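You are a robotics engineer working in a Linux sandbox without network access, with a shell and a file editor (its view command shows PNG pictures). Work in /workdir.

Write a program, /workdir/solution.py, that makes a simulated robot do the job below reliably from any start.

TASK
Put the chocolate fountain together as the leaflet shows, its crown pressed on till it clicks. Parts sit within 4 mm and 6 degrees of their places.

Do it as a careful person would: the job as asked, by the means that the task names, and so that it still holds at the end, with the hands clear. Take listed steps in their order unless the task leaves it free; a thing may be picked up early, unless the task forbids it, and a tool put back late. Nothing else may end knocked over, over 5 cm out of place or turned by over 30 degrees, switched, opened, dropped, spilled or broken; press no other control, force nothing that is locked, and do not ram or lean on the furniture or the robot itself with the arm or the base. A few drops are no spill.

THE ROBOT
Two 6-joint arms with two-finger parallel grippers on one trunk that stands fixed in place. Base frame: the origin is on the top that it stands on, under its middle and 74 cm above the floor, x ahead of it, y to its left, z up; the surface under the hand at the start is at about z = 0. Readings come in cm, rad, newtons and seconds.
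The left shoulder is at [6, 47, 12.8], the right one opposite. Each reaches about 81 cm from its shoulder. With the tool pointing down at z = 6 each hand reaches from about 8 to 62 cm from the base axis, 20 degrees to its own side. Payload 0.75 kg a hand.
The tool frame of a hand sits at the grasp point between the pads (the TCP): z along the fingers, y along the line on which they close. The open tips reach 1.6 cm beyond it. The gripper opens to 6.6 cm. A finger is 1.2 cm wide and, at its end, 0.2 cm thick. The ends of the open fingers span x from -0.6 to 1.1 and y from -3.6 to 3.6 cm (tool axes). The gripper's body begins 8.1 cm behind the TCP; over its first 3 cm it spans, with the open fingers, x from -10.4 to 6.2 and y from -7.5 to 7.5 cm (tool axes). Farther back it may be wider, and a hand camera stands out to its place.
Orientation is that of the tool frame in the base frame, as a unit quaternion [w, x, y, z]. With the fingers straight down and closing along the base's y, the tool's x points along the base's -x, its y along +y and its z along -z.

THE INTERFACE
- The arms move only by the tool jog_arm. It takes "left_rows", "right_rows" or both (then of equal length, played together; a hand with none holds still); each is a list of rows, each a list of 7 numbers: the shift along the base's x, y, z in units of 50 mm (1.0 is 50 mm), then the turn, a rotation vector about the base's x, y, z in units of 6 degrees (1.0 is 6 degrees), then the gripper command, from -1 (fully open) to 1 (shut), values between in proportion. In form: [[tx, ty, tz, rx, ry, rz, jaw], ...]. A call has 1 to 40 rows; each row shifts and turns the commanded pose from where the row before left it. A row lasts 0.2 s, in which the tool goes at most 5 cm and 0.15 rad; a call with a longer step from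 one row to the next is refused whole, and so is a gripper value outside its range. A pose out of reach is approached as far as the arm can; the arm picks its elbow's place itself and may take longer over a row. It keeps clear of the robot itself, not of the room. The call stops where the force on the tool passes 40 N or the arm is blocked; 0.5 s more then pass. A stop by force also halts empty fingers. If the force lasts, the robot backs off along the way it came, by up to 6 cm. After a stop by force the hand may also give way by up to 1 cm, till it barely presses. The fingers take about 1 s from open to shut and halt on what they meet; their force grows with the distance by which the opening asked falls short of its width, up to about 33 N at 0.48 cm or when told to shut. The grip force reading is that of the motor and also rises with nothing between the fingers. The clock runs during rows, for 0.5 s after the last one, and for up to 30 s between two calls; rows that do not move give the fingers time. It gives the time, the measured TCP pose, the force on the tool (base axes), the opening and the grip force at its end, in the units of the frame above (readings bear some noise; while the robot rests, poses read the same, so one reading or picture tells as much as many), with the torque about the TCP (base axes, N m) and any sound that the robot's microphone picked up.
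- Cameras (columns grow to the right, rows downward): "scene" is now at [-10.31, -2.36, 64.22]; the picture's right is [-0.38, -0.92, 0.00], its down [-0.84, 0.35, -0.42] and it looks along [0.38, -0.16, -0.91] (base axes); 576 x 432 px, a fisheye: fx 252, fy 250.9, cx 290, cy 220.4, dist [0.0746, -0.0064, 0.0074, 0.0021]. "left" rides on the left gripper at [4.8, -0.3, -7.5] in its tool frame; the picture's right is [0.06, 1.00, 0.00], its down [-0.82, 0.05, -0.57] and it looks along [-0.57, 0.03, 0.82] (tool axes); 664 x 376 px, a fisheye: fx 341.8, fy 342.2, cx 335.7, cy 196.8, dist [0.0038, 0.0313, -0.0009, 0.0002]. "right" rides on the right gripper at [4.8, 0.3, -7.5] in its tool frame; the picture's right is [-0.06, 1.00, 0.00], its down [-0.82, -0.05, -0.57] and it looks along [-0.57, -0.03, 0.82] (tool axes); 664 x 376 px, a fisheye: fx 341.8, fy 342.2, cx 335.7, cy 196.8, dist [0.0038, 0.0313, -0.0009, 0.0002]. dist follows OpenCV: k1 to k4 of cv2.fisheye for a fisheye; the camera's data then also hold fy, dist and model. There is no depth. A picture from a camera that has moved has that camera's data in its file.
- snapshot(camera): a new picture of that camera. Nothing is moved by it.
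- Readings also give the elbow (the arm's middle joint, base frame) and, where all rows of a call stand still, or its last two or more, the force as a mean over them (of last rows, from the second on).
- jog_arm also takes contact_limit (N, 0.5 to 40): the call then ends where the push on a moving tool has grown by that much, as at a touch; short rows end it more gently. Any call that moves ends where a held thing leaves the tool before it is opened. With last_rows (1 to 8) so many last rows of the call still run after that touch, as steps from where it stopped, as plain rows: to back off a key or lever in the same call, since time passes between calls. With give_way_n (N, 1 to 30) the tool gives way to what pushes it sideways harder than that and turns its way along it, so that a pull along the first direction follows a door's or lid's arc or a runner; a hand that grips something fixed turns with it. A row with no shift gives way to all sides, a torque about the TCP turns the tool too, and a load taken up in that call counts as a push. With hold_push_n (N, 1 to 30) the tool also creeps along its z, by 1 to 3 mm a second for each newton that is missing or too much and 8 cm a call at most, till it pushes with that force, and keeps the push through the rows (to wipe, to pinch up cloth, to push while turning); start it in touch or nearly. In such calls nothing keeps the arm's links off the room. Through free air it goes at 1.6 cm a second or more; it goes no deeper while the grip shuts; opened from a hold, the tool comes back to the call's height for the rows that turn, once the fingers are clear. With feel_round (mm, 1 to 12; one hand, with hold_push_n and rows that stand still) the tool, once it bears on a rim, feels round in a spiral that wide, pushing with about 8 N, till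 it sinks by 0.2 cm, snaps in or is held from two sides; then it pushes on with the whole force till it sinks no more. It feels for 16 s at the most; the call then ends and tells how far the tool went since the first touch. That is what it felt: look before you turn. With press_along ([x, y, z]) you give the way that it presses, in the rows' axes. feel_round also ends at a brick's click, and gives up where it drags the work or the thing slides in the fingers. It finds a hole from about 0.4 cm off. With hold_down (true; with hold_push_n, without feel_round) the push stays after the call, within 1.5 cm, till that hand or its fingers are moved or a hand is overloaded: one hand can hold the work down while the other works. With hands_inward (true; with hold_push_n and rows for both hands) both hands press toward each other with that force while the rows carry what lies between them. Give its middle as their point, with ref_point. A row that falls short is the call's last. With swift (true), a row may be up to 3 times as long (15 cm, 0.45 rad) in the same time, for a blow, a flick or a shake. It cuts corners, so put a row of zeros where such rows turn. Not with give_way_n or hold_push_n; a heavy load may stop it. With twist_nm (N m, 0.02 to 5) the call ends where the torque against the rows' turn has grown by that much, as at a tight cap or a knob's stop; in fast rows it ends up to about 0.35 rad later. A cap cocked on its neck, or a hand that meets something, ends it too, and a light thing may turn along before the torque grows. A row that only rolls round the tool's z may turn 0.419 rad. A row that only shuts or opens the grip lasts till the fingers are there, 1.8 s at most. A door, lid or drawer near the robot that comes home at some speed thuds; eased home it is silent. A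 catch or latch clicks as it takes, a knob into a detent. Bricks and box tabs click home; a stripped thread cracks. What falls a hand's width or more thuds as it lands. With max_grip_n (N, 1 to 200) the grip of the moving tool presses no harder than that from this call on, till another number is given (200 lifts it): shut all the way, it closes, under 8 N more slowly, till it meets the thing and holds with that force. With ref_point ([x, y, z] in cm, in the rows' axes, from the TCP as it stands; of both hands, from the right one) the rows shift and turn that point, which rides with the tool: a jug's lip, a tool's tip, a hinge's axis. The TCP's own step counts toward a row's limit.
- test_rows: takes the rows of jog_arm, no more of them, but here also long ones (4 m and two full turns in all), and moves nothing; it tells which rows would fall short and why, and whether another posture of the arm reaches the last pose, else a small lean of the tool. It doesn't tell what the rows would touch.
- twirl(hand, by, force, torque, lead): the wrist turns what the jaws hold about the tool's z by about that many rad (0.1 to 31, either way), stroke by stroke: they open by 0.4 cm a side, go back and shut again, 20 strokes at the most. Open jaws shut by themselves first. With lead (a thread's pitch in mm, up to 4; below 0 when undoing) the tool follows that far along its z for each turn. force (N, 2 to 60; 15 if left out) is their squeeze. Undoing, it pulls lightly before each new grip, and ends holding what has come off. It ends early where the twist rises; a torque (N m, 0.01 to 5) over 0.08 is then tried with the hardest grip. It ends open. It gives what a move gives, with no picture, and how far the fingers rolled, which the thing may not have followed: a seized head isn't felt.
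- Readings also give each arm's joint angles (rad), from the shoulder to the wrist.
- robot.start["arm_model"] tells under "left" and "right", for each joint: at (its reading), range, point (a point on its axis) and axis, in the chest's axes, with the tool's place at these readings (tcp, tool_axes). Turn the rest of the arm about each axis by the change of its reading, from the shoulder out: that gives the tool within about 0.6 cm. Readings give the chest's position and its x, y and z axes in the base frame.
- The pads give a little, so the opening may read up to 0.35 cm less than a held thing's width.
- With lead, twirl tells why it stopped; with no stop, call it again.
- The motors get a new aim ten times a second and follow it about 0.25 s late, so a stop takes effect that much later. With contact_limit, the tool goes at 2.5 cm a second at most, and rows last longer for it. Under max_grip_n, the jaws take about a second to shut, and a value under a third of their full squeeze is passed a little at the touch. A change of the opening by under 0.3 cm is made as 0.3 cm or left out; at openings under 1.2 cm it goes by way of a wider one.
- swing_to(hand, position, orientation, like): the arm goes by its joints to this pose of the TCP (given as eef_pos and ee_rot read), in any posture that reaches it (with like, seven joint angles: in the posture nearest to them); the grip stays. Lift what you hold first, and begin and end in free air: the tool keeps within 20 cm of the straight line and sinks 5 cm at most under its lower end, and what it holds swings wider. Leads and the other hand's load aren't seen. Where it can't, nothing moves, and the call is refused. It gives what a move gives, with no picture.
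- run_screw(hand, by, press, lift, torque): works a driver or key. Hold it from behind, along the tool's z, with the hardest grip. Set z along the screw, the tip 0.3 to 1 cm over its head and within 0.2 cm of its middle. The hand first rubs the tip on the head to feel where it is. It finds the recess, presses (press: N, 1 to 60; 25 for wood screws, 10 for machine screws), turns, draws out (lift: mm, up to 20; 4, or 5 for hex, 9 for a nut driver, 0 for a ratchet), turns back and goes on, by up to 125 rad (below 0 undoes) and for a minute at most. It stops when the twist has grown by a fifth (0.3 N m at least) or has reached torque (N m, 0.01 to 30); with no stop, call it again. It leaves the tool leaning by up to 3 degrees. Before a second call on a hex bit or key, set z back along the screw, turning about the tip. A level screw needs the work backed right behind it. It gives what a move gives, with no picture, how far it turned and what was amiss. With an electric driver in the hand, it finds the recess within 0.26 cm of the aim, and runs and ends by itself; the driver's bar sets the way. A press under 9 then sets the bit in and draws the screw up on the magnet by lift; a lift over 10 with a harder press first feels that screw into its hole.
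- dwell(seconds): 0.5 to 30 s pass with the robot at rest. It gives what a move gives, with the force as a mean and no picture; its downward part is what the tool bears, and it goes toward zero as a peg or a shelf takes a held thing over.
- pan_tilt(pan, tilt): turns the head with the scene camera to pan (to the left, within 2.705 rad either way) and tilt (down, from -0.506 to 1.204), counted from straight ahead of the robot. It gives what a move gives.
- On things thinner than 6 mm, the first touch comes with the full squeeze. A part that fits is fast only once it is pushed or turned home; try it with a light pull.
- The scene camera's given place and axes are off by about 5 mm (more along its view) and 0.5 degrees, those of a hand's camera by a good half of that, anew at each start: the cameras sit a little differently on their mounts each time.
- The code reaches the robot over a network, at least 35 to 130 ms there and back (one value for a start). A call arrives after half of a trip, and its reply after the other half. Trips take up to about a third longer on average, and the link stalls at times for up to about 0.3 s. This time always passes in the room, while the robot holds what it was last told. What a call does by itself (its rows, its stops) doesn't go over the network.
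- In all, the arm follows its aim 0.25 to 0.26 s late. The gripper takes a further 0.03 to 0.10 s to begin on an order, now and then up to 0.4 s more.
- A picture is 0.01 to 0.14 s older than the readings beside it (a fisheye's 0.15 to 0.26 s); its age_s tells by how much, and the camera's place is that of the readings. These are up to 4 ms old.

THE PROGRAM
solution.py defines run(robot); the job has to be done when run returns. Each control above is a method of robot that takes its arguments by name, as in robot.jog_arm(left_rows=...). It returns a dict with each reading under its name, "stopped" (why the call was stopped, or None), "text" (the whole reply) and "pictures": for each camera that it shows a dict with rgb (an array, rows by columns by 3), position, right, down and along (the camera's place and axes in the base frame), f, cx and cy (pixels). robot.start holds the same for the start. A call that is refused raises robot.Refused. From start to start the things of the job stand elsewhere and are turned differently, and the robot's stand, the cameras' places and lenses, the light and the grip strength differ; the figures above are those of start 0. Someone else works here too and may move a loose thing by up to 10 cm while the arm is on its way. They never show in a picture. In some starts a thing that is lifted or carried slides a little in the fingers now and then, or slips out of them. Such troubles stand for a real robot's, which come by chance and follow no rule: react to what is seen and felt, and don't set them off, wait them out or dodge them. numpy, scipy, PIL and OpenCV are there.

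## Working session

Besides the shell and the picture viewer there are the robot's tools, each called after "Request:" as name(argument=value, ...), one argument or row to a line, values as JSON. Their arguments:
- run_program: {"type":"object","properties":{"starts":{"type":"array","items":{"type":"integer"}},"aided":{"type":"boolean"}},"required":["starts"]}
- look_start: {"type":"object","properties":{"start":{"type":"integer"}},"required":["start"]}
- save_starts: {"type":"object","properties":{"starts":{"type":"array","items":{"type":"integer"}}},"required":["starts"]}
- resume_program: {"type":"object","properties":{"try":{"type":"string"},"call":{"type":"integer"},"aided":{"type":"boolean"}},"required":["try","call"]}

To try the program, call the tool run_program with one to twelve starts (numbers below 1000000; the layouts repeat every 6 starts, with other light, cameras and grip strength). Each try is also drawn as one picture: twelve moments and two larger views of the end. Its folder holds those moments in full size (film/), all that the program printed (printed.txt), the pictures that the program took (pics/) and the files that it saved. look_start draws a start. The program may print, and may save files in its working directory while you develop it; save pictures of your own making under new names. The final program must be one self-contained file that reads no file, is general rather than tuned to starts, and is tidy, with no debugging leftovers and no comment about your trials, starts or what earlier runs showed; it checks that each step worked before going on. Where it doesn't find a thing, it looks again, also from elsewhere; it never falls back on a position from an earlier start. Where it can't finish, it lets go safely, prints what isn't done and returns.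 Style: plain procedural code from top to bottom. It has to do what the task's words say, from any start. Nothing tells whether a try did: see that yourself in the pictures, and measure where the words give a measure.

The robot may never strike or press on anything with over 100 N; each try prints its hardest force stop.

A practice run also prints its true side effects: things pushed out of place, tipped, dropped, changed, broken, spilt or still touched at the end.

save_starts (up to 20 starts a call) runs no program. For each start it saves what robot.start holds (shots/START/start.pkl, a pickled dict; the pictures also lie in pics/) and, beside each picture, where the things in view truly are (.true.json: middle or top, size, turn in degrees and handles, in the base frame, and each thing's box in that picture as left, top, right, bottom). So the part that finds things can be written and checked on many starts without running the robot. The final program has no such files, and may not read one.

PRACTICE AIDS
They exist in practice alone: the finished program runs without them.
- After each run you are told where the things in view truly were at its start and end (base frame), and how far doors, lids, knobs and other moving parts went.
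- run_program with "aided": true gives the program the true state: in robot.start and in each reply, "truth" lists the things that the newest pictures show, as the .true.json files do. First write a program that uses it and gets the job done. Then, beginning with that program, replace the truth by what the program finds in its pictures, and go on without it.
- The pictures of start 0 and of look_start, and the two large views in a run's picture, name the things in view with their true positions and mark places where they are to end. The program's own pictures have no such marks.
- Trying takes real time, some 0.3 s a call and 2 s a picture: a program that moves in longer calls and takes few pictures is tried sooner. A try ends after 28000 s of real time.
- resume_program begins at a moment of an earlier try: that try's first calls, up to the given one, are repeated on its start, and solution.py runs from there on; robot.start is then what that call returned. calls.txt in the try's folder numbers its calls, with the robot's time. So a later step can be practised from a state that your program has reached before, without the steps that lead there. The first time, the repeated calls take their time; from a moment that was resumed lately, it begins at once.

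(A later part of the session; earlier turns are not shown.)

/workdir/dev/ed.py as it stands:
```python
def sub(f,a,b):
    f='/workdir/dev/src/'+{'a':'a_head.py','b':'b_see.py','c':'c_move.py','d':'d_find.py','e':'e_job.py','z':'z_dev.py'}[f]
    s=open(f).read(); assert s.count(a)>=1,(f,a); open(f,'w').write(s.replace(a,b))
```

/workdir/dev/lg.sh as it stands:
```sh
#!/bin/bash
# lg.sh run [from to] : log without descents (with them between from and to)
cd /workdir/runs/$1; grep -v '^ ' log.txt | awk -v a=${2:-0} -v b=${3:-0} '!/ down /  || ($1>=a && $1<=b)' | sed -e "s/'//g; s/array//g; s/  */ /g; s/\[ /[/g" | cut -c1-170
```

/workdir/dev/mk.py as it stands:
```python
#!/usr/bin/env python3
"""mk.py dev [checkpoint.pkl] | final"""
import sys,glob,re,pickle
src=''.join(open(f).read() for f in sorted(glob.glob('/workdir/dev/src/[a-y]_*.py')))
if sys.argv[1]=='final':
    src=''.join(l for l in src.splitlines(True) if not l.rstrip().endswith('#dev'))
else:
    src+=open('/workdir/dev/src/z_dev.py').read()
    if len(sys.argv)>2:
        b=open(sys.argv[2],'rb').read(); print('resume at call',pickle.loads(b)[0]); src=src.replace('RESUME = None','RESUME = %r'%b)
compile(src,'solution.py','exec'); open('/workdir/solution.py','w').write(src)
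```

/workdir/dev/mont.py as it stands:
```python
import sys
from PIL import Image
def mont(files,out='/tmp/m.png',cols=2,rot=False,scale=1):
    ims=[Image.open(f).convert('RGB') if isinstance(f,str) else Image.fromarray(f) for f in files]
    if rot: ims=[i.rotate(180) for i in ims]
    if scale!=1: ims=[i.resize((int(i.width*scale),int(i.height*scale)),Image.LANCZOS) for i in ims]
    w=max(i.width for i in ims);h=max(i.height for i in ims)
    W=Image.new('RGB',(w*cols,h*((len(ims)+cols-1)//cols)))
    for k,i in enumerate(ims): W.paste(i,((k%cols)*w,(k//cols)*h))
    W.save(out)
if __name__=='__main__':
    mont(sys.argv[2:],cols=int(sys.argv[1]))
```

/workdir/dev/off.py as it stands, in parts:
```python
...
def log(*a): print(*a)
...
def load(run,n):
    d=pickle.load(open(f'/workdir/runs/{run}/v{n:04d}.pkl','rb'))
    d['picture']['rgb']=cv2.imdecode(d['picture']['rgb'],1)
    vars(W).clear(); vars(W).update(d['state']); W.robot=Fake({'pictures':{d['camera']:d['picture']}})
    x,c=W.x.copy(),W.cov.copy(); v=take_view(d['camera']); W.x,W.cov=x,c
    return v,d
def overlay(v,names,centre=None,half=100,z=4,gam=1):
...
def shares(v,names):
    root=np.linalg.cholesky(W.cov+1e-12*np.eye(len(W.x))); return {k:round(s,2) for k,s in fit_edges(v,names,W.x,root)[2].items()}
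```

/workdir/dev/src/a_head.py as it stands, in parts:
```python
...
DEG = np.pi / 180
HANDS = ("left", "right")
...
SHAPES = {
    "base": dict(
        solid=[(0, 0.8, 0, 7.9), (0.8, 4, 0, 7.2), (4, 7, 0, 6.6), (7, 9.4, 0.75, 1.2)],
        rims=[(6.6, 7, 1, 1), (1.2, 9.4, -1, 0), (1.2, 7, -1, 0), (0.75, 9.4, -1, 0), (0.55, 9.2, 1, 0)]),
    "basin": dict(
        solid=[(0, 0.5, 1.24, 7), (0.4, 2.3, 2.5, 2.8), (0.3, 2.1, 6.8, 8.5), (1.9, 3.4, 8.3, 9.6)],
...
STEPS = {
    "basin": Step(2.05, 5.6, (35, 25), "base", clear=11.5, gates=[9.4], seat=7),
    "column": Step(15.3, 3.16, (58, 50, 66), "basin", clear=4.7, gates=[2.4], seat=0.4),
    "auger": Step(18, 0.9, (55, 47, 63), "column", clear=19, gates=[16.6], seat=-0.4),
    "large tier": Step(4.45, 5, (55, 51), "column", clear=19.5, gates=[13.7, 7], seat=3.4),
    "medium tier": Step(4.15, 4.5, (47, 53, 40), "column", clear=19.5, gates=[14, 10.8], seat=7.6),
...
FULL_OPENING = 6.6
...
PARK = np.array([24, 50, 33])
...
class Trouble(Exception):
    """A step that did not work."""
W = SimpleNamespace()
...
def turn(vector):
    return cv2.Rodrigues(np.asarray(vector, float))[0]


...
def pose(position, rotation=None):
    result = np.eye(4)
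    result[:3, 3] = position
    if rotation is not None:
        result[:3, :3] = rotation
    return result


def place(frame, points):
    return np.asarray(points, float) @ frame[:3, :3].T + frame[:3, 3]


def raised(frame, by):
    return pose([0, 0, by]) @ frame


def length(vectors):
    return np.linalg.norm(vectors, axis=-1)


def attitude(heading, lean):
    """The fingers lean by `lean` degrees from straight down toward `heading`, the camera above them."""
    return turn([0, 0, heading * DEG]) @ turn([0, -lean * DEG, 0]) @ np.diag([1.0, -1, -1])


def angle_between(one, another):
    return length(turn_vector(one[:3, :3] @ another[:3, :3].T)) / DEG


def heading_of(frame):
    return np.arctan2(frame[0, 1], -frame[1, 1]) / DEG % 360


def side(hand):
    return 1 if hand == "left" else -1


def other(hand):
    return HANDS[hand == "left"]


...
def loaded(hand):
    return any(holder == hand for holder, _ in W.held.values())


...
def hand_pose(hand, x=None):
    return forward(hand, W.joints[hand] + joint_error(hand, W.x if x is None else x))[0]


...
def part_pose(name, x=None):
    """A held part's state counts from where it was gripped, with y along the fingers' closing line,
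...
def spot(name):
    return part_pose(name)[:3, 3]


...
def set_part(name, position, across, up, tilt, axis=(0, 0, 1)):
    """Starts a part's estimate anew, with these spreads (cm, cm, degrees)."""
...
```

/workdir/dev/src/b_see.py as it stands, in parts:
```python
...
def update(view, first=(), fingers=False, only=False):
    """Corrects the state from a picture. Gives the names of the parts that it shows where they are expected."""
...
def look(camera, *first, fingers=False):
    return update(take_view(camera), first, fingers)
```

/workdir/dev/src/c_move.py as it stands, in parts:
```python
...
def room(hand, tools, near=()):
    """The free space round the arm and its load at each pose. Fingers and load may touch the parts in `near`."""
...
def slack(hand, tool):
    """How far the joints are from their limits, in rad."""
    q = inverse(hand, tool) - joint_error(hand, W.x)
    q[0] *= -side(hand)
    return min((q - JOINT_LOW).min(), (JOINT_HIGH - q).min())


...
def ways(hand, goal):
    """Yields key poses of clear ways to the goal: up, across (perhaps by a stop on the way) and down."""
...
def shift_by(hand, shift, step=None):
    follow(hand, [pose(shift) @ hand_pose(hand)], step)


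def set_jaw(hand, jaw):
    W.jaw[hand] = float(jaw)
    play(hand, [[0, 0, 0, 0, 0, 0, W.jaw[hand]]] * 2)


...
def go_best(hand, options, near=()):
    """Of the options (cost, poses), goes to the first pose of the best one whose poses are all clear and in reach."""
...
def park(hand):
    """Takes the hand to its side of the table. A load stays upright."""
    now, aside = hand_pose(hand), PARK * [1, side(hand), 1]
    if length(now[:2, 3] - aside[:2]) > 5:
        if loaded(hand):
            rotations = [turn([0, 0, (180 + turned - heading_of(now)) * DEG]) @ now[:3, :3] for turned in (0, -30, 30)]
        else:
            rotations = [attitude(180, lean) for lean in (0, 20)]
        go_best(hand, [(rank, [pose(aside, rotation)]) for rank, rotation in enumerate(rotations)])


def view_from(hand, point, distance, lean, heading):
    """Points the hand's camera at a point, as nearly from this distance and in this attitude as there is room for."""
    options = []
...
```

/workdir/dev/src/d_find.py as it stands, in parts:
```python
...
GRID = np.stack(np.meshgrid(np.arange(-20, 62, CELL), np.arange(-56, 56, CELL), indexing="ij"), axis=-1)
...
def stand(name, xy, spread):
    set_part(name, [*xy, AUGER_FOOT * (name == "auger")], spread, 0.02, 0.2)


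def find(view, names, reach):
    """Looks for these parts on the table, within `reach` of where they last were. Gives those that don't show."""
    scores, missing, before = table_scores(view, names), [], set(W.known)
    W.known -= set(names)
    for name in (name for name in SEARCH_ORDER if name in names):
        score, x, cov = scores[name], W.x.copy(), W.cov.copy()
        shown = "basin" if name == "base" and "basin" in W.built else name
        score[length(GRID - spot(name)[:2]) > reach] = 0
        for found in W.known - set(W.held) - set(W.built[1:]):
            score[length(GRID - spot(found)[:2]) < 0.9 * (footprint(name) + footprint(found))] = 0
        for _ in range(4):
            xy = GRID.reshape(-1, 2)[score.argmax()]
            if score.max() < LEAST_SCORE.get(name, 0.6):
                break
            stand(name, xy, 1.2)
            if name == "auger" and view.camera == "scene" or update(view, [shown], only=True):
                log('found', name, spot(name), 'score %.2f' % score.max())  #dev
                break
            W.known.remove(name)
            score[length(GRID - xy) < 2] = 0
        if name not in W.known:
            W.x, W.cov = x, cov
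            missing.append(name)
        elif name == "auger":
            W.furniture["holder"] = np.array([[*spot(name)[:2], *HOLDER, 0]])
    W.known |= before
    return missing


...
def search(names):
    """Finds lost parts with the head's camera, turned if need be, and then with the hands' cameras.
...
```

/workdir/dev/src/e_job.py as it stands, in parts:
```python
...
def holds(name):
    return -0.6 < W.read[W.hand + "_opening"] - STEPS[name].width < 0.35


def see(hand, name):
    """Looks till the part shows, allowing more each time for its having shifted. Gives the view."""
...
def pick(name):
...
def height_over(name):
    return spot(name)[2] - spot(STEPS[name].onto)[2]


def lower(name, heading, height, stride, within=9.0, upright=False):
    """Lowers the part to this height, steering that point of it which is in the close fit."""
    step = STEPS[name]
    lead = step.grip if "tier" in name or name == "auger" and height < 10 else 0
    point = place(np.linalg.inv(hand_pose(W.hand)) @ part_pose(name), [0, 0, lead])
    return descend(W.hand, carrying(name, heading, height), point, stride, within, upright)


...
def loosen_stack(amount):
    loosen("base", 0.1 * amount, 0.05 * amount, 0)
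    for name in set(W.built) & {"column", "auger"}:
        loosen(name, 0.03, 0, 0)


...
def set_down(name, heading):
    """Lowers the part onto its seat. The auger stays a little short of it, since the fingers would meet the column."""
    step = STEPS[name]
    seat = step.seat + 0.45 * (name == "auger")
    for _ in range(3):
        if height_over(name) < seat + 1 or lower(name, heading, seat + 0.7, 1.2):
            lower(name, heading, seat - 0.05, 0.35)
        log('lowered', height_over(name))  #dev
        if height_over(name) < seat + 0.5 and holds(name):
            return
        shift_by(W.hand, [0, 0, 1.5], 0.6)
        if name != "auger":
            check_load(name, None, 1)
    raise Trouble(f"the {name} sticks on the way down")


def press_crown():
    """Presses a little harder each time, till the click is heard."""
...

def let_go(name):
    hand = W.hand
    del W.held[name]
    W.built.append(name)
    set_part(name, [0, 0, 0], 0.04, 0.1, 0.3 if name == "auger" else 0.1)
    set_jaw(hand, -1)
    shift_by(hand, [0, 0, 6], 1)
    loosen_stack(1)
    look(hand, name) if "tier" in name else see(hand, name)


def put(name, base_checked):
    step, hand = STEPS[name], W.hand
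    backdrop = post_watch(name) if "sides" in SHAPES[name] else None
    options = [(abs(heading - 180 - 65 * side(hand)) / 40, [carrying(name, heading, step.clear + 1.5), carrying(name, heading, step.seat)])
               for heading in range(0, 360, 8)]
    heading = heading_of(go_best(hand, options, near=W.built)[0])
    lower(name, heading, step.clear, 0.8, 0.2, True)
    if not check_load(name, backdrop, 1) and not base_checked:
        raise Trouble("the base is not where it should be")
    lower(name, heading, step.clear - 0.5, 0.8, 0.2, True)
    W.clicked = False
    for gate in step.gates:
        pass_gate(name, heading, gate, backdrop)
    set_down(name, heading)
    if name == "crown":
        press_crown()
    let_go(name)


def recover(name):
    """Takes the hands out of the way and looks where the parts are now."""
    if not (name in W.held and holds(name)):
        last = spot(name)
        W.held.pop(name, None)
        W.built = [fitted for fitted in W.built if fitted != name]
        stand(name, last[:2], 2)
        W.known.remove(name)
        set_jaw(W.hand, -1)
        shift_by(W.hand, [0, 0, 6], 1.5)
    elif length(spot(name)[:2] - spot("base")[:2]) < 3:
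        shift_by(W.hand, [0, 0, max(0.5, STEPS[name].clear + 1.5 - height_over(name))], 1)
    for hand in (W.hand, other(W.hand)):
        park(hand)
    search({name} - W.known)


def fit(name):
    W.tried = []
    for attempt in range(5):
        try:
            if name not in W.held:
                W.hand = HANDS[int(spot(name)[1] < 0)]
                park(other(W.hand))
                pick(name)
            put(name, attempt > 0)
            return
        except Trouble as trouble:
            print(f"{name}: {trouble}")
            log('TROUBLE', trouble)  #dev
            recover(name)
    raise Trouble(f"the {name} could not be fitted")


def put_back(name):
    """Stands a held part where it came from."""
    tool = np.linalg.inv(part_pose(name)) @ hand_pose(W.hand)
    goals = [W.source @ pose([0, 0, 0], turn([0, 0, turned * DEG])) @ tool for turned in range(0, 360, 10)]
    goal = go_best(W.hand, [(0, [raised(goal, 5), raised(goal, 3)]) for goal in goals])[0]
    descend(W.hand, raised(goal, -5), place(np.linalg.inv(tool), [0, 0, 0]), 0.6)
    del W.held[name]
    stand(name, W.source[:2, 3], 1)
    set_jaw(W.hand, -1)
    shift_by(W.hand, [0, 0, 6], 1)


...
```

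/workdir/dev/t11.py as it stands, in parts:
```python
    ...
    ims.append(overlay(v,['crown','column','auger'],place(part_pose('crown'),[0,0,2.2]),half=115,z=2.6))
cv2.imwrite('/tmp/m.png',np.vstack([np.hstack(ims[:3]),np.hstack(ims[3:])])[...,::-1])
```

```bash
cd /workdir/dev; ./lg.sh 025_start2 | cut -c1-150
```

```text
4 look scene [] 
4 look scene [base] base d=[0.62 0.21 0. ] tilt 0.1/0 
4 found base [15.51 3.81 0. ] score 1.00
4 look scene [basin] basin d=[0.71 0.23 0. ] tilt 0.1/0 
4 found basin [8.11 26.33 0. ] score 0.89
4 look scene [large] large d=[0.49 0.54 -0. ] tilt 0.0/0 
4 found large tier [19.49 -30.76 -0. ] score 0.98
4 look scene [mediu] mediu d=[0.67 0.42 0. ] tilt 0.0/0 
4 found medium tier [0.27 -14.68 0. ] score 1.02
4 look scene [small] small d=[0.41 0.5 0. ] tilt 0.0/0 
4 found small tier [1.71 -27.9 0. ] score 0.94
4 look scene [colum] colum d=[0.32 -0.06 0.03] tilt 0.0/0 
4 found column [25.52 19.94 0. ] score 0.77
4 look scene [crown] crown d=[0.48 0.36 -0.05] tilt 0.0/0 
4 found crown [13.78 -14.54 -0. ] score 0.88
4 found auger [25. 29.75 0.6 ] score 1.04
4 leaflet 0.97 [45. -20.] -7.5
5 go right [17.44 3.15 31.01] heading 135 lean 40 room 13.2 slack 0.19 keys 2 top 33 way room 13.2 margin 1.2 failed 0
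7 look right [finge, base, basin, colum, auger, crown] base d=[0.33 -0.21 0.01] tilt 0.3/0 
8 go right [17.93 -2.05 22.09] heading 110 lean 55 room 11.4 slack 0.25 keys 2 top 30 way room 11.4 margin 1.2 failed 0
10 look right [finge, base, basin, colum] base d=[0.09 -0.22 0.01] tilt 0.3/0 
11 go right [2.07 -27.53 25.03] heading 180 lean 40 room 15.0 slack 0.15 keys 2 top 25 way room 10.4 margin 1.2 failed 0
13 look right [small, crown] small d=[-0.36 0.09 -0. ] tilt 0.0/0 
14 go right [21.51 -31.7 22.86] heading 160 lean 45 room 2.9 slack 0.23 keys 2 top 26 way room 2.9 margin 1.2 failed 0
16 look right [large, base, basin, small, crown] large d=[-0.62 -0.4 -0. ] tilt 0.0/0 
17 go right [13.42 4.63 20.98] heading 155 lean 30 room 8.1 slack 0.05 keys 2 top 23 way room 3.6 margin 1.2 failed 0
19 look right [base, basin, mediu] base d=[0.07 -0.41 0.02] tilt 0.2/0 
20 go right [24. -50. 33.] heading 180 lean 0 room 18.0 slack 0.24 keys 2 top 33 way room 8.6 margin 1.2 failed 0
22 go left [13.72 0.53 30.88] heading 225 lean 30 room 9.7 slack 0.09 keys 2 top 34 way room 9.7 margin 1.2 failed 0
24 look left [finge, base, basin, colum, large, crown] base d=[-0.12 -0.35 0.02] tilt 0.3/0 
25 go left [17.54 8.77 22.02] heading 250 lean 55 room 2.8 slack 0.35 keys 2 top 31 way room 2.8 margin 1.2 failed 0
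27 look left [finge, base, basin, mediu, crown] base d=[-0.33 -0.34 0.01] tilt 0.2/0 
28 go left [19.19 18.67 24.19] heading 180 lean 20 room 8.0 slack 0.33 keys 2 top 24 way room 2.8 margin 1.2 failed 0
30 look left [colum, base, basin, crown] colum d=[-0.28 -0.47 0.02] tilt 0.1/0 
31 go left [10.11 26.09 22.79] heading 200 lean 45 room 3.5 slack 0.42 keys 2 top 25 way room 3.5 margin 1.2 failed 0
33 look left [basin, base, colum, mediu, small, crown] basin d=[-0.24 -0.34 0. ] tilt 0.3/0 
34 go left [13.06 1.86 20.92] heading 205 lean 30 room 8.5 slack 0.10 keys 2 top 23 way room 4.0 margin 1.2 failed 0
36 look left [base, basin, colum, large, crown] base d=[-0.41 -0.35 0.01] tilt 0.2/0 
36 ===== basin t=49 wall 88
38 !! test_rows None ["left hand would fall short: row 9, 10 (row 9: the arm would meet the robots body; short by 1.4 cm and 0.0 rad; another posture 
40 go left [7.54 26.05 9.49] heading 216 lean 25 room 3.4 slack 0.20 keys 4 top 20 way room 3.6 margin 1.2 failed 1
42 look left [basin] basin d=[0.29 0.67 0. ] tilt 0.3/0 
49 look left [] basin d=[0.29 0.67 0. ] tilt 0.3/0 MISSING [basin]
50 look left [basin] basin d=[-0.27 -0.26 0. ] tilt 0.3/0 
56 gripped 5.51 32.7 (([0.07, 0.01, 0.12]), ([0., 0., 0.]))
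58 look left [basin] basin d=[-0.26 -0.28 -0.09] tilt 1.4/1 base d=[-0.45 -0.35 0.01] tilt 0.2/0 
60 go left [14.67 3.57 15.44] heading 240 lean 25 room 0.7 slack 0.06 keys 5 top 15 way room 2.4 margin 1.2 failed 0
69 look left [basin, base] basin d=[-0.41 -0.29 -0.07] tilt 0.5/1 base d=[-0.44 -0.34 0.01] tilt 0.2/0 
75 look left [basin, base] basin d=[-0.39 -0.34 -0.06] tilt 0.1/0 base d=[-0.43 -0.35 0.01] tilt 0.2/0 
85 lowered 6.98
88 look left [basin, base] basin d=[-0.45 -0.36 -0.06] tilt 0.2/0 
88 ===== column t=97 wall 173
90 go left [25.5 19.68 22.4 ] heading 192 lean 58 room 2.6 slack 0.12 keys 4 top 22 way room 3.4 margin 1.2 failed 0
92 look left [colum, basin, mediu, small, crown] colum d=[-0.26 -0.4 0.02] tilt 0.2/0 
98 look left [colum, basin, small, crown] colum d=[-0.22 -0.34 0.02] tilt 0.2/0 
102 gripped 3.15 33.0 (([-0.05, -0.02, 0.19]), ([0.01, 0. , -0.01]))
104 look left [colum, basin, small, crown] colum d=[-0.3 -0.32 -0.05] tilt 1.1/1 base d=[-0.5 -0.33 -0.02] tilt 0.2/0 
105 go right [19.46 -2.18 18.17] heading 130 lean 85 room 5.5 slack 0.45 keys 2 top 34 way room 4.9 margin 1.2 failed 0
107 look right [basin] basin d=[-0.6 -0.3 -0.08] tilt 0.3/0 
109 go left [14.69 3.92 28.42] heading 240 lean 58 room 4.6 slack 0.26 keys 4 top 40 way room 2.4 margin 1.2 failed 0
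118 look right [basin, auger] basin d=[-0.41 -0.29 -0.09] tilt 0.3/0 
118 look righto [colum] colum d=[-0.32 -0.31 0.03] tilt 0.4/0 base d=[-0.39 -0.27 -0.03] tilt 0.2/0 
119 look left [colum, basin, large, mediu, small, crown] colum d=[-0.47 -0.31 -0.04] tilt 0.3/0 base d=[-0.45 -0.31 -0.04] tilt 0.2/0 
123 look right [basin, auger] basin d=[-0.48 -0.36 -0.07] tilt 0.3/0 
123 look righto [colum] colum d=[-0.51 -0.3 -0. ] tilt 0.4/0 base d=[-0.46 -0.32 -0.03] tilt 0.2/0 
124 look left [colum, basin, large, mediu, small, crown] colum d=[-0.51 -0.39 -0.14] tilt 0.8/0 base d=[-0.48 -0.33 -0.01] tilt 0.2/0 
133 lowered 0.34
136 look left [colum, basin, large, mediu, small, crown] colum d=[-0.37 -0.27 -0. ] tilt 0.1/0 
136 ===== auger t=144 wall 262
137 go right [24. -50. 33.] heading 180 lean 0 room 18.0 slack 0.23 keys 2 top 33 way room 4.6 margin 1.2 failed 0
140 go left [25.04 29.85 25.74] heading 232 lean 55 room 6.5 slack 0.32 keys 2 top 28 way room 3.2 margin 1.2 failed 0
142 look left [auger, basin, colum] auger d=[-0.28 -0.35 0. ] tilt 0.2/0 
147 look left [auger, basin] auger d=[-0.25 -0.33 0. ] tilt 0.2/0 
152 gripped 0.85 33.2 (([-0.04, -0.05, 0.19]), ([0. , 0. , -0.01]))
154 look left [auger, basin] auger d=[-0.29 -0.24 -0.09] tilt 1.2/0 base d=[-0.5 -0.31 -0.02] tilt 0.1/0 
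155 go right [20.7 -0.59 32.82] heading 145 lean 85 room 7.5 slack 0.45 keys 2 top 34 way room 7.0 margin 1.2 failed 0
157 look right [colum, basin] colum d=[-0.46 -0.41 -0.04] tilt 0.1/0 
159 go left [14.58 3.82 45.84] heading 248 lean 56 room 3.3 slack 0.21 keys 4 top 50 way room 1.8 margin 1.2 failed 0
164 look right [colum, basin] colum d=[-0.45 -0.36 0.01] tilt 0.1/0 
164 look righto [auger] auger d=[-0.61 -0.23 -0.13] tilt 0.1/1 base d=[-0.5 -0.31 0.03] tilt 0.1/0 
168 look right [colum, basin] colum d=[-0.42 -0.35 -0.01] tilt 0.1/0 
168 look righto [auger] auger d=[-0.69 -0.27 -0.09] tilt 0.4/1 base d=[-0.49 -0.29 0.01] tilt 0.1/0 
190 lowered 0.06
193 look left [auger, basin, large, mediu, small, crown] auger d=[-0.45 -0.33 -0.03] tilt 0.0/0 
193 ===== large tier t=202 wall 345
194 go left [24. 50. 33.] heading 180 lean 0 room 21.4 slack 0.22 keys 2 top 33 way room 0.4 margin 1.2 failed 0
197 !! test_rows None ["right hand would fall short: row 8 (row 8: the arm would meet the robots body; short by 0.5 cm and 0.0 rad; another posture of
199 !! test_rows None ["right hand would fall short: row 6, 7, 8, 9 (row 6: the arm would meet the robots body; short by 0.8 cm and 0.0 rad; no clear 
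201 go right [18.65 -31.2 11.63] heading 224 lean 51 room 2.8 slack 0.33 keys 2 top 32 way room 3.3 margin 1.2 failed 2
203 look right [large, small] large d=[-0.79 -0.34 -0.01] tilt 0.2/0 
209 look right [large, small] large d=[-0.79 -0.3 -0.01] tilt 0.2/0 
214 gripped 4.9 32.6 (([0.08, 0.07, 0.28]), ([0.01, -0.01, -0.01]))
216 look right [large, small] large d=[-0.82 -0.32 0.01] tilt 1.2/1 base d=[-0.49 -0.32 -0.01] tilt 0.1/0 
218 go right [14.63 2.75 32.7 ] heading 120 lean 51 room 1.5 slack 0.15 keys 4 top 41 way room 3.0 margin 1.2 failed 0
223 look right [large, basin, colum, auger] large d=[-0.45 -0.43 -0.03] tilt 1.3/1 base d=[-0.48 -0.38 0. ] tilt 0.1/0 
231 look right [large, colum, auger] large d=[-0.51 -0.39 0.01] tilt 0.8/1 base d=[-0.49 -0.35 0. ] tilt 0.1/0 
245 look right [large, colum, auger] large d=[-0.42 -0.47 0.12] tilt 1.9/2 base d=[-0.5 -0.32 -0.04] tilt 0.1/0 
261 lowered 3.51
264 look right [large, basin, colum, auger] large d=[-0.5 -0.38 -0.02] tilt 0.2/0 
264 ===== medium tier t=268 wall 442
266 go right [-0.5 -15.7 11.32] heading 144 lean 53 room 2.0 slack 0.01 keys 5 top 19 way room 0.6 margin 1.2 failed 0
268 look right [mediu, basin] mediu d=[-0.64 -0.14 0. ] tilt 0.1/0 
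275 look right [mediu] mediu d=[-0.67 -0.08 0. ] tilt 0.2/0 
280 gripped 4.4 33.4 (([-0.1 , -0.01, 0.27]), ([0. , -0. , 0.01]))
282 look right [mediu] mediu d=[-0.66 -0.2 0.01] tilt 0.7/1 base d=[-0.52 -0.32 -0.04] tilt 0.2/0 
284 go right [14.73 2.68 32.34] heading 120 lean 53 room 3.8 slack 0.16 keys 4 top 36 way room 3.1 margin 1.2 failed 0
288 look right [mediu, basin, colum, auger] mediu d=[-0.58 -0.43 -0.08] tilt 0.8/1 base d=[-0.52 -0.34 -0.07] tilt 0.2/0 
296 look right [mediu, basin, auger] mediu d=[-0.5 -0.44 -0.03] tilt 0.3/1 base d=[-0.51 -0.33 -0.06] tilt 0.2/0 
311 look right [mediu, colum, auger] mediu d=[-0.54 -0.35 -0.15] tilt 1.8/1 base d=[-0.5 -0.37 -0.12] tilt 0.2/0 
319 lowered 7.65
322 look right [mediu, basin, colum, auger] mediu d=[-0.57 -0.4 -0.15] tilt 0.2/0 
322 ===== small tier t=326 wall 526
324 !! test_rows None ["right hand would fall short: row 8, 10, 11 (row 8: the arm would meet the robots body; short by 0.3 cm and 0.0 rad; no clear p
326 go right [1.18 -28.57 10.9 ] heading 184 lean 45 room 3.6 slack 0.17 keys 4 top 35 way room 0.9 margin 1.2 failed 1
328 look right [small] small d=[-0.73 -0.22 0. ] tilt 0.1/0 
334 look right [small] small d=[-0.77 -0.2 0. ] tilt 0.1/0 
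340 gripped 3.89 32.6 (([0.04, 0.01, 0.28]), ([0.01, -0.02, 0. ]))
342 look right [small] small d=[-0.73 -0.23 -0.04] tilt 0.8/0 base d=[-0.53 -0.41 -0.17] tilt 0.2/0 
344 go right [14.7 2.73 31.81] heading 120 lean 46 room 4.7 slack 0.13 keys 4 top 32 way room 3.1 margin 1.2 failed 0
350 look right [small, basin, crown] small d=[-0.42 -0.39 -0.1 ] tilt 0.3/0 base d=[-0.5 -0.36 -0.16] tilt 0.2/0 
356 look right [small, basin, auger, crown] small d=[-0.44 -0.37 -0.03] tilt 0.4/0 base d=[-0.49 -0.37 -0.18] tilt 0.2/0 
372 lowered 11.59
375 look right [small, basin, colum, auger, crown] small d=[-0.44 -0.37 -0.05] tilt 0.2/0 
375 ===== crown t=378 wall 612
377 go right [13.16 -15.51 9.42] heading 152 lean 35 room 4.4 slack 0.31 keys 4 top 31 way room 1.8 margin 1.2 failed 0
379 look right [crown, basin] crown d=[-0.55 -0.43 -0.08] tilt 0.1/0 
385 look right [crown] crown d=[-0.58 -0.36 -0.08] tilt 0.1/0 
392 gripped 5.07 32.9 (([-0.06, -0.08, 0.11]), ([-0.01, -0. , -0.01]))
394 look right [crown] crown d=[-0.66 -0.35 -0.08] tilt 0.7/1 base d=[-0.51 -0.36 -0.07] tilt 0.2/0 
396 go right [14.67 2.73 30.15] heading 120 lean 35 room 6.5 slack 0.07 keys 4 top 34 way room 2.6 margin 1.2 failed 0
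400 look right [crown, basin, auger] crown d=[-0.49 -0.43 -0.13] tilt 0.0/1 base d=[-0.49 -0.39 -0.05] tilt 0.2/0 
404 look right [crown, basin, auger] crown d=[-0.48 -0.43 -0.09] tilt 0.2/1 base d=[-0.49 -0.41 -0.07] tilt 0.2/0 
423 lowered 15.62
424 !! jog_arm None [heard: snap]
424 press 15 15.41 [-0.6, -0.8, 15.0] True
427 look right [crown, basin, colum, auger] crown d=[-0.44 -0.4 -0.13] tilt 0.2/0 
428 go right [24. -50. 33.] heading 180 lean 0 room 18.0 slack 0.24 keys 4 top 33 way room 2.2 margin 1.2 failed 0
429 end t=433 wall 706 cpu 37 {jog_arm: (47, 152), pan_tilt: (1, 2), snapshot: (60, 119), test_rows: (52, 31), jog_arm1: (269, 350)}
```

```bash
cd /workdir/dev; python3 - <<'E'
exec(open('off.py').read())
ims=[]
for run,n in [('025_start0',61),('025_start2',69),('025_start2',75),('024_start2',None),('025_start3',None),('025_start5',None),('024_start4',None)]:
    if n is None:
        L=open(f'/workdir/runs/{run}/log.txt').read().splitlines()
        ns=[int(l.split()[0]) for l in L if ' look left' in l and 'basin d=' in l and 'base d=' in l][1:2]
        n=ns[0]
    v,d=load(run,n)
    s=update(v,['basin'])
    im=overlay(v,['base','basin'],place(part_pose('basin'),[0,0,0]),60,3,0.6)
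    cv2.putText(im,f'{run} {n} {s}',(3,14),0,0.42,(255,255,0),1)
    ims.append(im); print(run,n,s,shares(v,['basin','base']), height_over('basin'))
while len(ims)%4: ims.append(0*ims[0])
cv2.imwrite('/tmp/m.png',np.vstack([np.hstack(ims[k:k+4]) for k in range(0,len(ims),4)])[...,::-1])
E
```

```text
025_start0 61 ['basin'] {'basin': np.float64(0.62), 'base': np.float64(0.41)} 11.274751454012932
025_start2 69 ['basin', 'base'] {'basin': np.float64(0.71), 'base': np.float64(0.49)} 11.527495513368414
025_start2 75 ['basin', 'base'] {'basin': np.float64(0.65), 'base': np.float64(0.48)} 10.53240001591995
024_start2 83 ['basin', 'base'] {'basin': np.float64(0.72), 'base': np.float64(0.48)} 11.471146334836545
025_start3 58 ['basin', 'base'] {'basin': np.float64(0.71), 'base': np.float64(0.57)} 11.442937052543286
025_start5 63 ['basin', 'base'] {'basin': np.float64(0.69), 'base': np.float64(0.51)} 11.412286155205756
024_start4 59 ['basin', 'base'] {'basin': np.float64(0.71), 'base': np.float64(0.5)} 11.397925203933957
```

View /tmp/m.png

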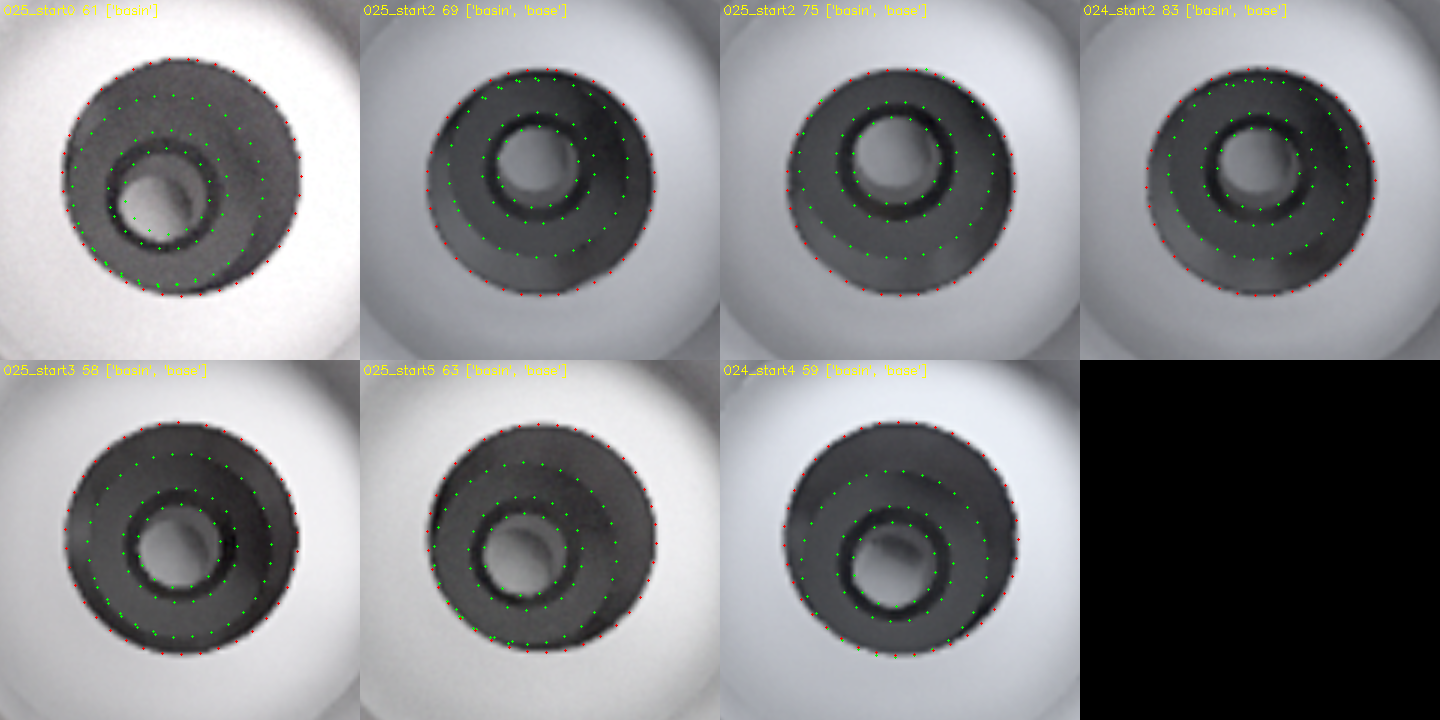

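```bash
cd /workdir/dev; cat > t20.py <<'E'
exec(open('off.py').read())
import os
def survey():
    out=[]
    for run in ['025_start0','025_start2','025_start3','025_start5','024_start4']:
        for f in sorted(glob.glob(f'/workdir/runs/{run}/v*.pkl')):
            n=int(f[-8:-4])
            if n>95: break
            v,d=load(run,n)
            if 'base' not in W.known or d['camera']=='scene': continue
            s=update(v,d['first'])
            sh=shares(v,list(dict.fromkeys(s+['base']))).get('base')
            if sh is not None: out.append((run,n,'base' in s,float(sh),bool(W.held)))
    return out
a=survey()
SHAPES['base']['rims']=[(6.6, 7, 1, 1), (1.2, 9.4, -1, 0), (1.2, 7, -1, 0), (0.75, 9.4, -1, 1), (0.55, 9.2, 1, 1)]
b=survey()
B={k[:2]:k for k in b}
for k in a: print(k, B.get(k[:2],[0]*5)[2:4])
E
python3 t20.py
python3 - <<'E'
import os; os.chdir('/workdir/dev')
exec(open('off.py').read())
v,d=load('025_start0',61); update(v,['basin'])
hand='left'; now=raised(hand_pose(hand),1.5); aside=PARK*[1,1,1]
for turned in (0,-30,30):
    R=turn([0,0,(180+turned-heading_of(now))*DEG])@now[:3,:3]; g=pose(aside,R)
    print(turned, slack(hand,g), room(hand,[g]), len(list(itertools.islice(ways(hand,g),2))))
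print(room(hand,[hand_pose(hand)]), W.built)
E
```

```text
('025_start0', 7, True, 0.96, False) (True, 0.96)
('025_start0', 10, True, 0.97, False) (True, 0.89)
('025_start0', 13, True, 0.95, False) (True, 0.83)
('025_start0', 16, True, 1.0, False) (True, 1.0)
('025_start0', 19, True, 0.98, False) (True, 0.95)
('025_start0', 24, True, 1.0, False) (True, 1.0)
('025_start0', 27, True, 0.97, False) (True, 0.89)
('025_start0', 30, True, 1.0, False) (True, 1.0)
('025_start0', 36, True, 0.99, False) (True, 0.96)
('025_start0', 61, False, 0.41, True) (True, 0.64)
('025_start2', 7, True, 0.99, False) (True, 0.95)
('025_start2', 10, True, 0.97, False) (True, 0.89)
('025_start2', 16, True, 0.94, False) (True, 0.76)
('025_start2', 19, True, 0.98, False) (True, 0.92)
('025_start2', 24, True, 0.99, False) (True, 0.96)
('025_start2', 27, True, 0.96, False) (True, 0.86)
('025_start2', 30, True, 0.96, False) (True, 0.86)
('025_start2', 33, True, 0.96, False) (True, 0.84)
('025_start2', 36, True, 0.99, False) (True, 0.96)
('025_start2', 42, False, 1.0, False) (False, 1.0)
('025_start2', 69, True, 0.49, True) (True, 0.61)
('025_start2', 75, True, 0.48, True) (True, 0.67)
('025_start2', 88, True, 0.58, False) (True, 0.53)
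('025_start2', 92, False, 0.3, False) (False, 0.39)
('025_start3', 7, True, 0.98, False) (True, 0.95)
('025_start3', 10, True, 0.97, False) (True, 0.89)
('025_start3', 13, True, 0.99, False) (True, 0.99)
('025_start3', 19, True, 0.98, False) (True, 0.93)
('025_start3', 24, True, 0.98, False) (True, 0.96)
('025_start3', 27, True, 0.96, False) (True, 0.87)
('025_start3', 30, True, 0.97, False) (True, 0.91)
('025_start3', 33, True, 1.0, False) (True, 1.0)
('025_start3', 36, True, 0.97, False) (True, 0.91)
('025_start3', 58, True, 0.57, True) (True, 0.62)
('025_start3', 62, True, 0.46, True) (True, 0.65)
('025_start3', 74, True, 0.73, False) (True, 0.71)
('025_start3', 78, False, 0.08, False) (False, 0.05)
('025_start3', 84, False, 0.45, False) (False, 0.3)
('025_start3', 92, False, 0.29, True) (False, 0.33)
('025_start3', 95, False, 0.33, True) (False, 0.46)
('025_start5', 7, True, 1.0, False) (True, 0.98)
('025_start5', 10, True, 0.97, False) (True, 0.89)
('025_start5', 16, True, 0.94, False) (True, 0.76)
('025_start5', 19, True, 0.97, False) (True, 0.87)
('025_start5', 22, True, 0.97, False) (True, 0.88)
('025_start5', 27, True, 0.97, False) (True, 0.91)
('025_start5', 30, True, 0.97, False) (True, 0.89)
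('025_start5', 33, True, 1.0, False) (True, 1.0)
('025_start5', 36, True, 1.0, False) (True, 1.0)
('025_start5', 39, True, 0.97, False) (True, 0.85)
('025_start5', 63, True, 0.51, True) (True, 0.63)
('025_start5', 66, True, 0.51, True) (True, 0.68)
('025_start5', 80, True, 0.7, False) (True, 0.7)
('025_start5', 84, False, 0.36, False) (True, 0.48)
('025_start5', 91, False, 0.24, False) (False, 0.49)
('024_start4', 7, True, 0.99, False) (True, 0.96)
('024_start4', 10, True, 0.97, False) (True, 0.89)
('024_start4', 16, True, 0.99, False) (True, 0.94)
('024_start4', 19, True, 0.99, False) (True, 0.95)
('024_start4', 24, True, 1.0, False) (True, 0.98)
('024_start4', 27, True, 0.97, False) (True, 0.89)
('024_start4', 30, True, 0.96, False) (True, 0.85)
('024_start4', 33, True, 1.0, False) (True, 1.0)
('024_start4', 36, True, 0.96, False) (True, 0.82)
('024_start4', 39, True, 1.0, False) (True, 1.0)
('024_start4', 59, True, 0.5, True) (True, 0.65)
('024_start4', 62, True, 0.5, True) (True, 0.67)
('024_start4', 77, True, 0.75, False) (True, 0.75)
('024_start4', 82, False, 0.22, False) (False, 0.07)
0 -0.18393344212711416 [17.32] 0
-30 -0.11943376913664405 [17.47] 0
30 -0.16915275665391905 [17.12] 0
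[1.87] ['base']
```

```bash
cd /workdir/dev; cp -r src src_025; python3 - <<'E'
from ed import sub
sub('a',"(0.75, 9.4, -1, 0), (0.55, 9.2, 1, 0)]","(0.75, 9.4, -1, 1), (0.55, 9.2, 1, 1)]")
sub('c','''    if length(now[:2, 3] - aside[:2]) > 5:
        if loaded(hand):
            rotations = [turn([0, 0, (180 + turned - heading_of(now)) * DEG]) @ now[:3, :3] for turned in (0, -30, 30)]
        else:
            rotations = [attitude(180, lean) for lean in (0, 20)]
        go_best(hand, [(rank, [pose(aside, rotation)]) for rank, rotation in enumerate(rotations)])
''','''    if loaded(hand):
        rotations = [turn([0, 0, (heading - heading_of(now)) * DEG]) @ now[:3, :3] for heading in range(120, 241, 20)]
    else:
        rotations = [attitude(180, lean) for lean in (0, 20)]
    if length(now[:2, 3] - aside[:2]) > 5:
        shifts = np.array(list(itertools.product((0, -8, 8), (0, -10 * side(hand)), (0, -8, 8))))
        go_best(hand, [(length(shift) / 2 + angle_between(rotation, attitude(180, 0)) / 30, [pose(aside + shift, rotation)])
                       for shift in shifts for rotation in rotations])
''')
sub('d','''        score[length(GRID - spot(name)[:2]) > reach] = 0
''','''        score[(length(GRID - spot(name)[:2]) > reach) | (length(GRID) < 7)] = 0
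''')
sub('e','''    """Lowers the part onto its seat. The auger stays a little short of it, since the fingers would meet the column."""
    step = STEPS[name]
    seat = step.seat + 0.45 * (name == "auger")
''','''    """Lowers the part onto its seat. The auger slides the last bit by itself, since the fingers would meet the column."""
    seat = STEPS[name].seat + 0.9 * (name == "auger")
''')
sub('e','''def let_go(name):
    hand = W.hand
    del W.held[name]
    W.built.append(name)
    set_part(name, [0, 0, 0], 0.04, 0.1, 0.3 if name == "auger" else 0.1)
    set_jaw(hand, -1)
    shift_by(hand, [0, 0, 6], 1)
    loosen_stack(1)
    look(hand, name) if "tier" in name else see(hand, name)
''','''def release(name):
    """Opens the fingers just enough to be free of the part and draws them up."""
    W.held.pop(name, None)
    set_jaw(W.hand, max(-1, 1 - 4 * STEPS[name].width / FULL_OPENING))
    shift_by(W.hand, [0, 0, 6], 1)
    if W.jaw[W.hand] > -1:
        set_jaw(W.hand, -1)


def in_place(name):
    """Counts the part as fitted if it shows in its place, from here or from further above."""
    hand, height = W.hand, SHAPES[name]["solid"][-1][1]
    W.built.append(name)
    set_part(name, [0, 0, 0], 0.04, 0.1, 0.3 if name == "auger" else 0.1)
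    for distance, turned in ((0, 0), (16, 65), (20, 35)):
        with contextlib.suppress(Trouble):
            if distance:
                view_from(hand, spot(name) + [0, 0, height], distance, 40, 180 + turned * side(hand))
            loosen_stack(1)
            see(hand, name)
            return True
    W.built.remove(name)
    return False
''')
sub('e','''    if name == "crown":
        press_crown()
    let_go(name)
''','''    if name == "crown":
        press_crown()
''')
sub('e',open('src/e_job.py').read().split('def recover(name):')[1].split('def put_back')[0],'''
    """Takes the hands out of the way and looks where the parts are now."""
    if name in W.held and over_base(name):
        shift_by(W.hand, [0, 0, max(0.5, STEPS[name].clear + 1.5 - height_over(name))], 1)
    for hand in (W.hand, other(W.hand)):
        park(hand)
    search({name} - W.known)


def fit(name):
    W.tried = []
    for attempt in range(5):
        seated = False
        try:
            if name not in W.held:
                W.hand = HANDS[int(spot(name)[1] < 0)]
                park(other(W.hand))
                pick(name)
            put(name, attempt > 0)
            seated = True
        except Trouble as trouble:
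            print(f"{name}: {trouble}")
            log('TROUBLE', trouble)  #dev
        if seated or not (name in W.held and holds(name)):
            last, fitted = spot(name), over_base(name) and (name != "crown" or W.clicked)
            release(name)
            if fitted and in_place(name):
                return
            stand(name, last[:2], 2)
            W.known.remove(name)
        recover(name)
    raise Trouble(f"the {name} could not be fitted")


''')
sub('e','''def lower(name,''','''def over_base(name):
    return length(spot(name)[:2] - spot("base")[:2]) < 3


def lower(name,''')
sub('e','''    del W.held[name]
    stand(name, W.source[:2, 3], 1)
    set_jaw(W.hand, -1)
    shift_by(W.hand, [0, 0, 6], 1)
''','''    release(name)
    stand(name, W.source[:2, 3], 1)
''')
E
sed -n '/^def release/,/^def clear_view/p' src/e_job.py
```

```text
def release(name):
    """Opens the fingers just enough to be free of the part and draws them up."""
    W.held.pop(name, None)
    set_jaw(W.hand, max(-1, 1 - 4 * STEPS[name].width / FULL_OPENING))
    shift_by(W.hand, [0, 0, 6], 1)
    if W.jaw[W.hand] > -1:
        set_jaw(W.hand, -1)


def in_place(name):
    """Counts the part as fitted if it shows in its place, from here or from further above."""
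    hand, height = W.hand, SHAPES[name]["solid"][-1][1]
    W.built.append(name)
    set_part(name, [0, 0, 0], 0.04, 0.1, 0.3 if name == "auger" else 0.1)
    for distance, turned in ((0, 0), (16, 65), (20, 35)):
        with contextlib.suppress(Trouble):
            if distance:
                view_from(hand, spot(name) + [0, 0, height], distance, 40, 180 + turned * side(hand))
            loosen_stack(1)
            see(hand, name)
            return True
    W.built.remove(name)
    return False


def put(name, base_checked):
    step, hand = STEPS[name], W.hand
    backdrop = post_watch(name) if "sides" in SHAPES[name] else None
    options = [(abs(heading - 180 - 65 * side(hand)) / 40, [carrying(name, heading, step.clear + 1.5), carrying(name, heading, step.seat)])
               for heading in range(0, 360, 8)]
    heading = heading_of(go_best(hand, options, near=W.built)[0])
    lower(name, heading, step.clear, 0.8, 0.2, True)
    if not check_load(name, backdrop, 1) and not base_checked:
        raise Trouble("the base is not where it should be")
    lower(name, heading, step.clear - 0.5, 0.8, 0.2, True)
    W.clicked = False
    for gate in step.gates:
        pass_gate(name, heading, gate, backdrop)
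    set_down(name, heading)
    if name == "crown":
        press_crown()


def recover(name):
    """Takes the hands out of the way and looks where the parts are now."""
    if name in W.held and over_base(name):
        shift_by(W.hand, [0, 0, max(0.5, STEPS[name].clear + 1.5 - height_over(name))], 1)
    for hand in (W.hand, other(W.hand)):
        park(hand)
    search({name} - W.known)


def fit(name):
    W.tried = []
    for attempt in range(5):
        seated = False
        try:
            if name not in W.held:
                W.hand = HANDS[int(spot(name)[1] < 0)]
                park(other(W.hand))
                pick(name)
            put(name, attempt > 0)
            seated = True
        except Trouble as trouble:
            print(f"{name}: {trouble}")
            log('TROUBLE', trouble)  #dev
        if seated or not (name in W.held and holds(name)):
            last, fitted = spot(name), over_base(name) and (name != "crown" or W.clicked)
            release(name)
            if fitted and in_place(name):
                return
            stand(name, last[:2], 2)
            W.known.remove(name)
        recover(name)
    raise Trouble(f"the {name} could not be fitted")


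def put_back(name):
    """Stands a held part where it came from."""
    tool = np.linalg.inv(part_pose(name)) @ hand_pose(W.hand)
    goals = [W.source @ pose([0, 0, 0], turn([0, 0, turned * DEG])) @ tool for turned in range(0, 360, 10)]
    goal = go_best(W.hand, [(0, [raised(goal, 5), raised(goal, 3)]) for goal in goals])[0]
    descend(W.hand, raised(goal, -5), place(np.linalg.inv(tool), [0, 0, 0]), 0.6)
    release(name)
    stand(name, W.source[:2, 3], 1)


def clear_view():
```

```bash
cd /workdir/dev; python3 - <<'E'
from ed import sub
sub('e','set_jaw(W.hand, max(-1, 1 - 4 * STEPS[name].width / FULL_OPENING))','set_jaw(W.hand, np.clip(1 - 4 * STEPS[name].width / FULL_OPENING, -1, W.jaw[W.hand]))')
E
grep -H MISSING /workdir/runs/02[2-5]*/log.txt | sed -e "s/'//g; s/array//g; s/  */ /g" | cut -c15-200; ./mk.py dev
```

```text
022_start1/log.txt:55 look left [basin] basin d=[-0.27 -0.06 -0.06] tilt 1.3/2 base d=[-0.28 -0.13 -0. ] tilt 0.1/0 MISSING [base]
022_start1/log.txt:56 look left [basin] basin d=[-0.27 -0.06 -0.06] tilt 1.3/2 base d=[-0.28 -0.13 -0. ] tilt 0.1/0 MISSING [base]
022_start1/log.txt:57 look left [basin] basin d=[-0.37 -0.06 -0.06] tilt 1.3/2 base d=[-0.28 -0.13 -0. ] tilt 0.1/0 MISSING [base]
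022_start1/log.txt:61 look left [basin] basin d=[-0.29 -0.11 -0.08] tilt 0.3/0 base d=[-0.28 -0.13 -0. ] tilt 0.1/0 MISSING [base]
022_start1/log.txt:159 look left [colum, basin, large, mediu, small] auger d=[-0.34 -0.01 0.05] tilt 2.1/3 colum d=[-0.18 -0.02 -0.05] tilt 0.6/0 MISSING [auger]
022_start1/log.txt:169 look right [colum, basin] colum d=[-0.23 -0.04 -0.1 ] tilt 0.5/0 auger d=[-0.29 0.13 0.31] tilt 0.2/1 MISSING [auger]
022_start1/log.txt:186 look right [colum, basin] auger d=[0.29 2.01 1.02] tilt 3.8/6 colum d=[-0.25 0.02 -0.1 ] tilt 0.2/0 MISSING [auger]
022_start1/log.txt:192 look left [colum, basin, large, small] auger d=[0.29 2.1 0.91] tilt 0.3/9 colum d=[-0.21 0.03 -0.1 ] tilt 0.1/0 MISSING [auger]
022_start1/log.txt:193 look right [colum, basin] auger d=[0.27 2.08 0.91] tilt 0.3/9 colum d=[-0.24 0.02 -0.09] tilt 0.1/0 MISSING [auger]
022_start1/log.txt:211 look left [basin, colum, large, mediu, small, crown] auger d=[-1.03 9.63 25.46] tilt 0.0/90 MISSING [auger]
022_start1/log.txt:212 look left [basin, colum, large, mediu, small, crown] auger d=[-1.03 9.63 25.46] tilt 0.0/90 MISSING [auger]
022_start1/log.txt:213 look left [basin, colum, large, mediu, small, crown] auger d=[-1.03 9.63 25.46] tilt 0.0/90 MISSING [auger]
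023_start1/log.txt:597 look right [basin, auger] crown d=[-0.71 0.74 -3.13] tilt 0.0/0 MISSING [crown]
023_start1/log.txt:598 look right [basin, auger] crown d=[-0.71 0.74 -3.13] tilt 0.0/0 MISSING [crown]
023_start1/log.txt:599 look right [basin, auger] crown d=[-0.71 0.74 -3.13] tilt 0.0/0 MISSING [crown]
023_start1/log.txt:622 look left [] crown d=[ 33.4 -24.5 -22.95] tilt 0.0/0 MISSING [crown]
024_start4/log.txt:342 look right [basin, colum, auger] mediu d=[ 0.32 -0.15 -0.15] tilt 0.0/0 MISSING [medium tier]
025_start2/log.txt:49 look left [] basin d=[0.29 0.67 0. ] tilt 0.3/0 MISSING [basin]
025_start3/log.txt:183 look left [basin, large, mediu, small, crown] auger d=[ 0.31 0.25 -0.08] tilt 0.1/2 MISSING [auger]
025_start3/log.txt:184 look left [basin, large, mediu, small, crown] auger d=[ 0.27 0.08 -0.02] tilt 0.1/1 MISSING [auger]
025_start3/log.txt:185 look left [large, mediu, small, crown] auger d=[ 0.27 0.08 -0.02] tilt 0.1/1 MISSING [auger]
025_start3/log.txt:225 look right [] auger d=[-12.2 -4.7 -6.4] tilt 0.0/0 MISSING [auger]
025_start5/log.txt:192 look left [basin, large, mediu, small, crown] auger d=[-0.41 -0.05 0.03] tilt 0.1/2 MISSING [auger]
025_start5/log.txt:193 look left [large, mediu, small, crown] auger d=[-0.41 -0.05 0.03] tilt 0.1/2 MISSING [auger]
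025_start5/log.txt:194 look left [large, mediu, small, crown] auger d=[-0.41 -0.05 0.03] tilt 0.1/2 MISSING [auger]
025_start5/log.txt:225 look left [basin, large, mediu, small] auger d=[-14.81 2.4 -6.4 ] tilt 0.3/0 MISSING [auger]
025_start5/log.txt:226 look left [basin, large, mediu, small] auger d=[-14.8 2.4 -6.4] tilt 0.3/0 MISSING [auger]
025_start5/log.txt:227 look left [basin, large, mediu, small] auger d=[-14.8 2.4 -6.4] tilt 0.3/0 MISSING [auger]
025_start5/log.txt:263 look left [basin, mediu, small] auger d=[-15.04 3.37 -6.4 ] tilt 0.1/0 MISSING [auger]
025_start5/log.txt:264 look left [basin, mediu, small] auger d=[-15.04 3.38 -6.4 ] tilt 0.1/0 MISSING [auger]
025_start5/log.txt:265 look left [basin, mediu, small] auger d=[-15.04 3.38 -6.4 ] tilt 0.1/0 MISSING [auger]
025_start5/log.txt:294 look left [basin, large, mediu, small] auger d=[-14.71 2.43 -6.4 ] tilt 0.3/0 MISSING [auger]
025_start5/log.txt:295 look left [basin, large, mediu, small] auger d=[-14.71 2.43 -6.4 ] tilt 0.3/0 MISSING [auger]
025_start5/log.txt:296 look left [basin, large, mediu, small] auger d=[-14.71 2.43 -6.4 ] tilt 0.3/0 MISSING [auger]
025_start5/log.txt:325 look left [basin, large, mediu, small] auger d=[-14.79 2.3 -6.4 ] tilt 0.4/0 MISSING [auger]
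025_start5/log.txt:326 look left [basin, large, mediu, small] auger d=[-14.79 2.3 -6.4 ] tilt 0.4/0 MISSING [auger]
025_start5/log.txt:327 look left [basin, large, mediu, small] auger d=[-14.78 2.3 -6.4 ] tilt 0.4/0 MISSING [auger]
```

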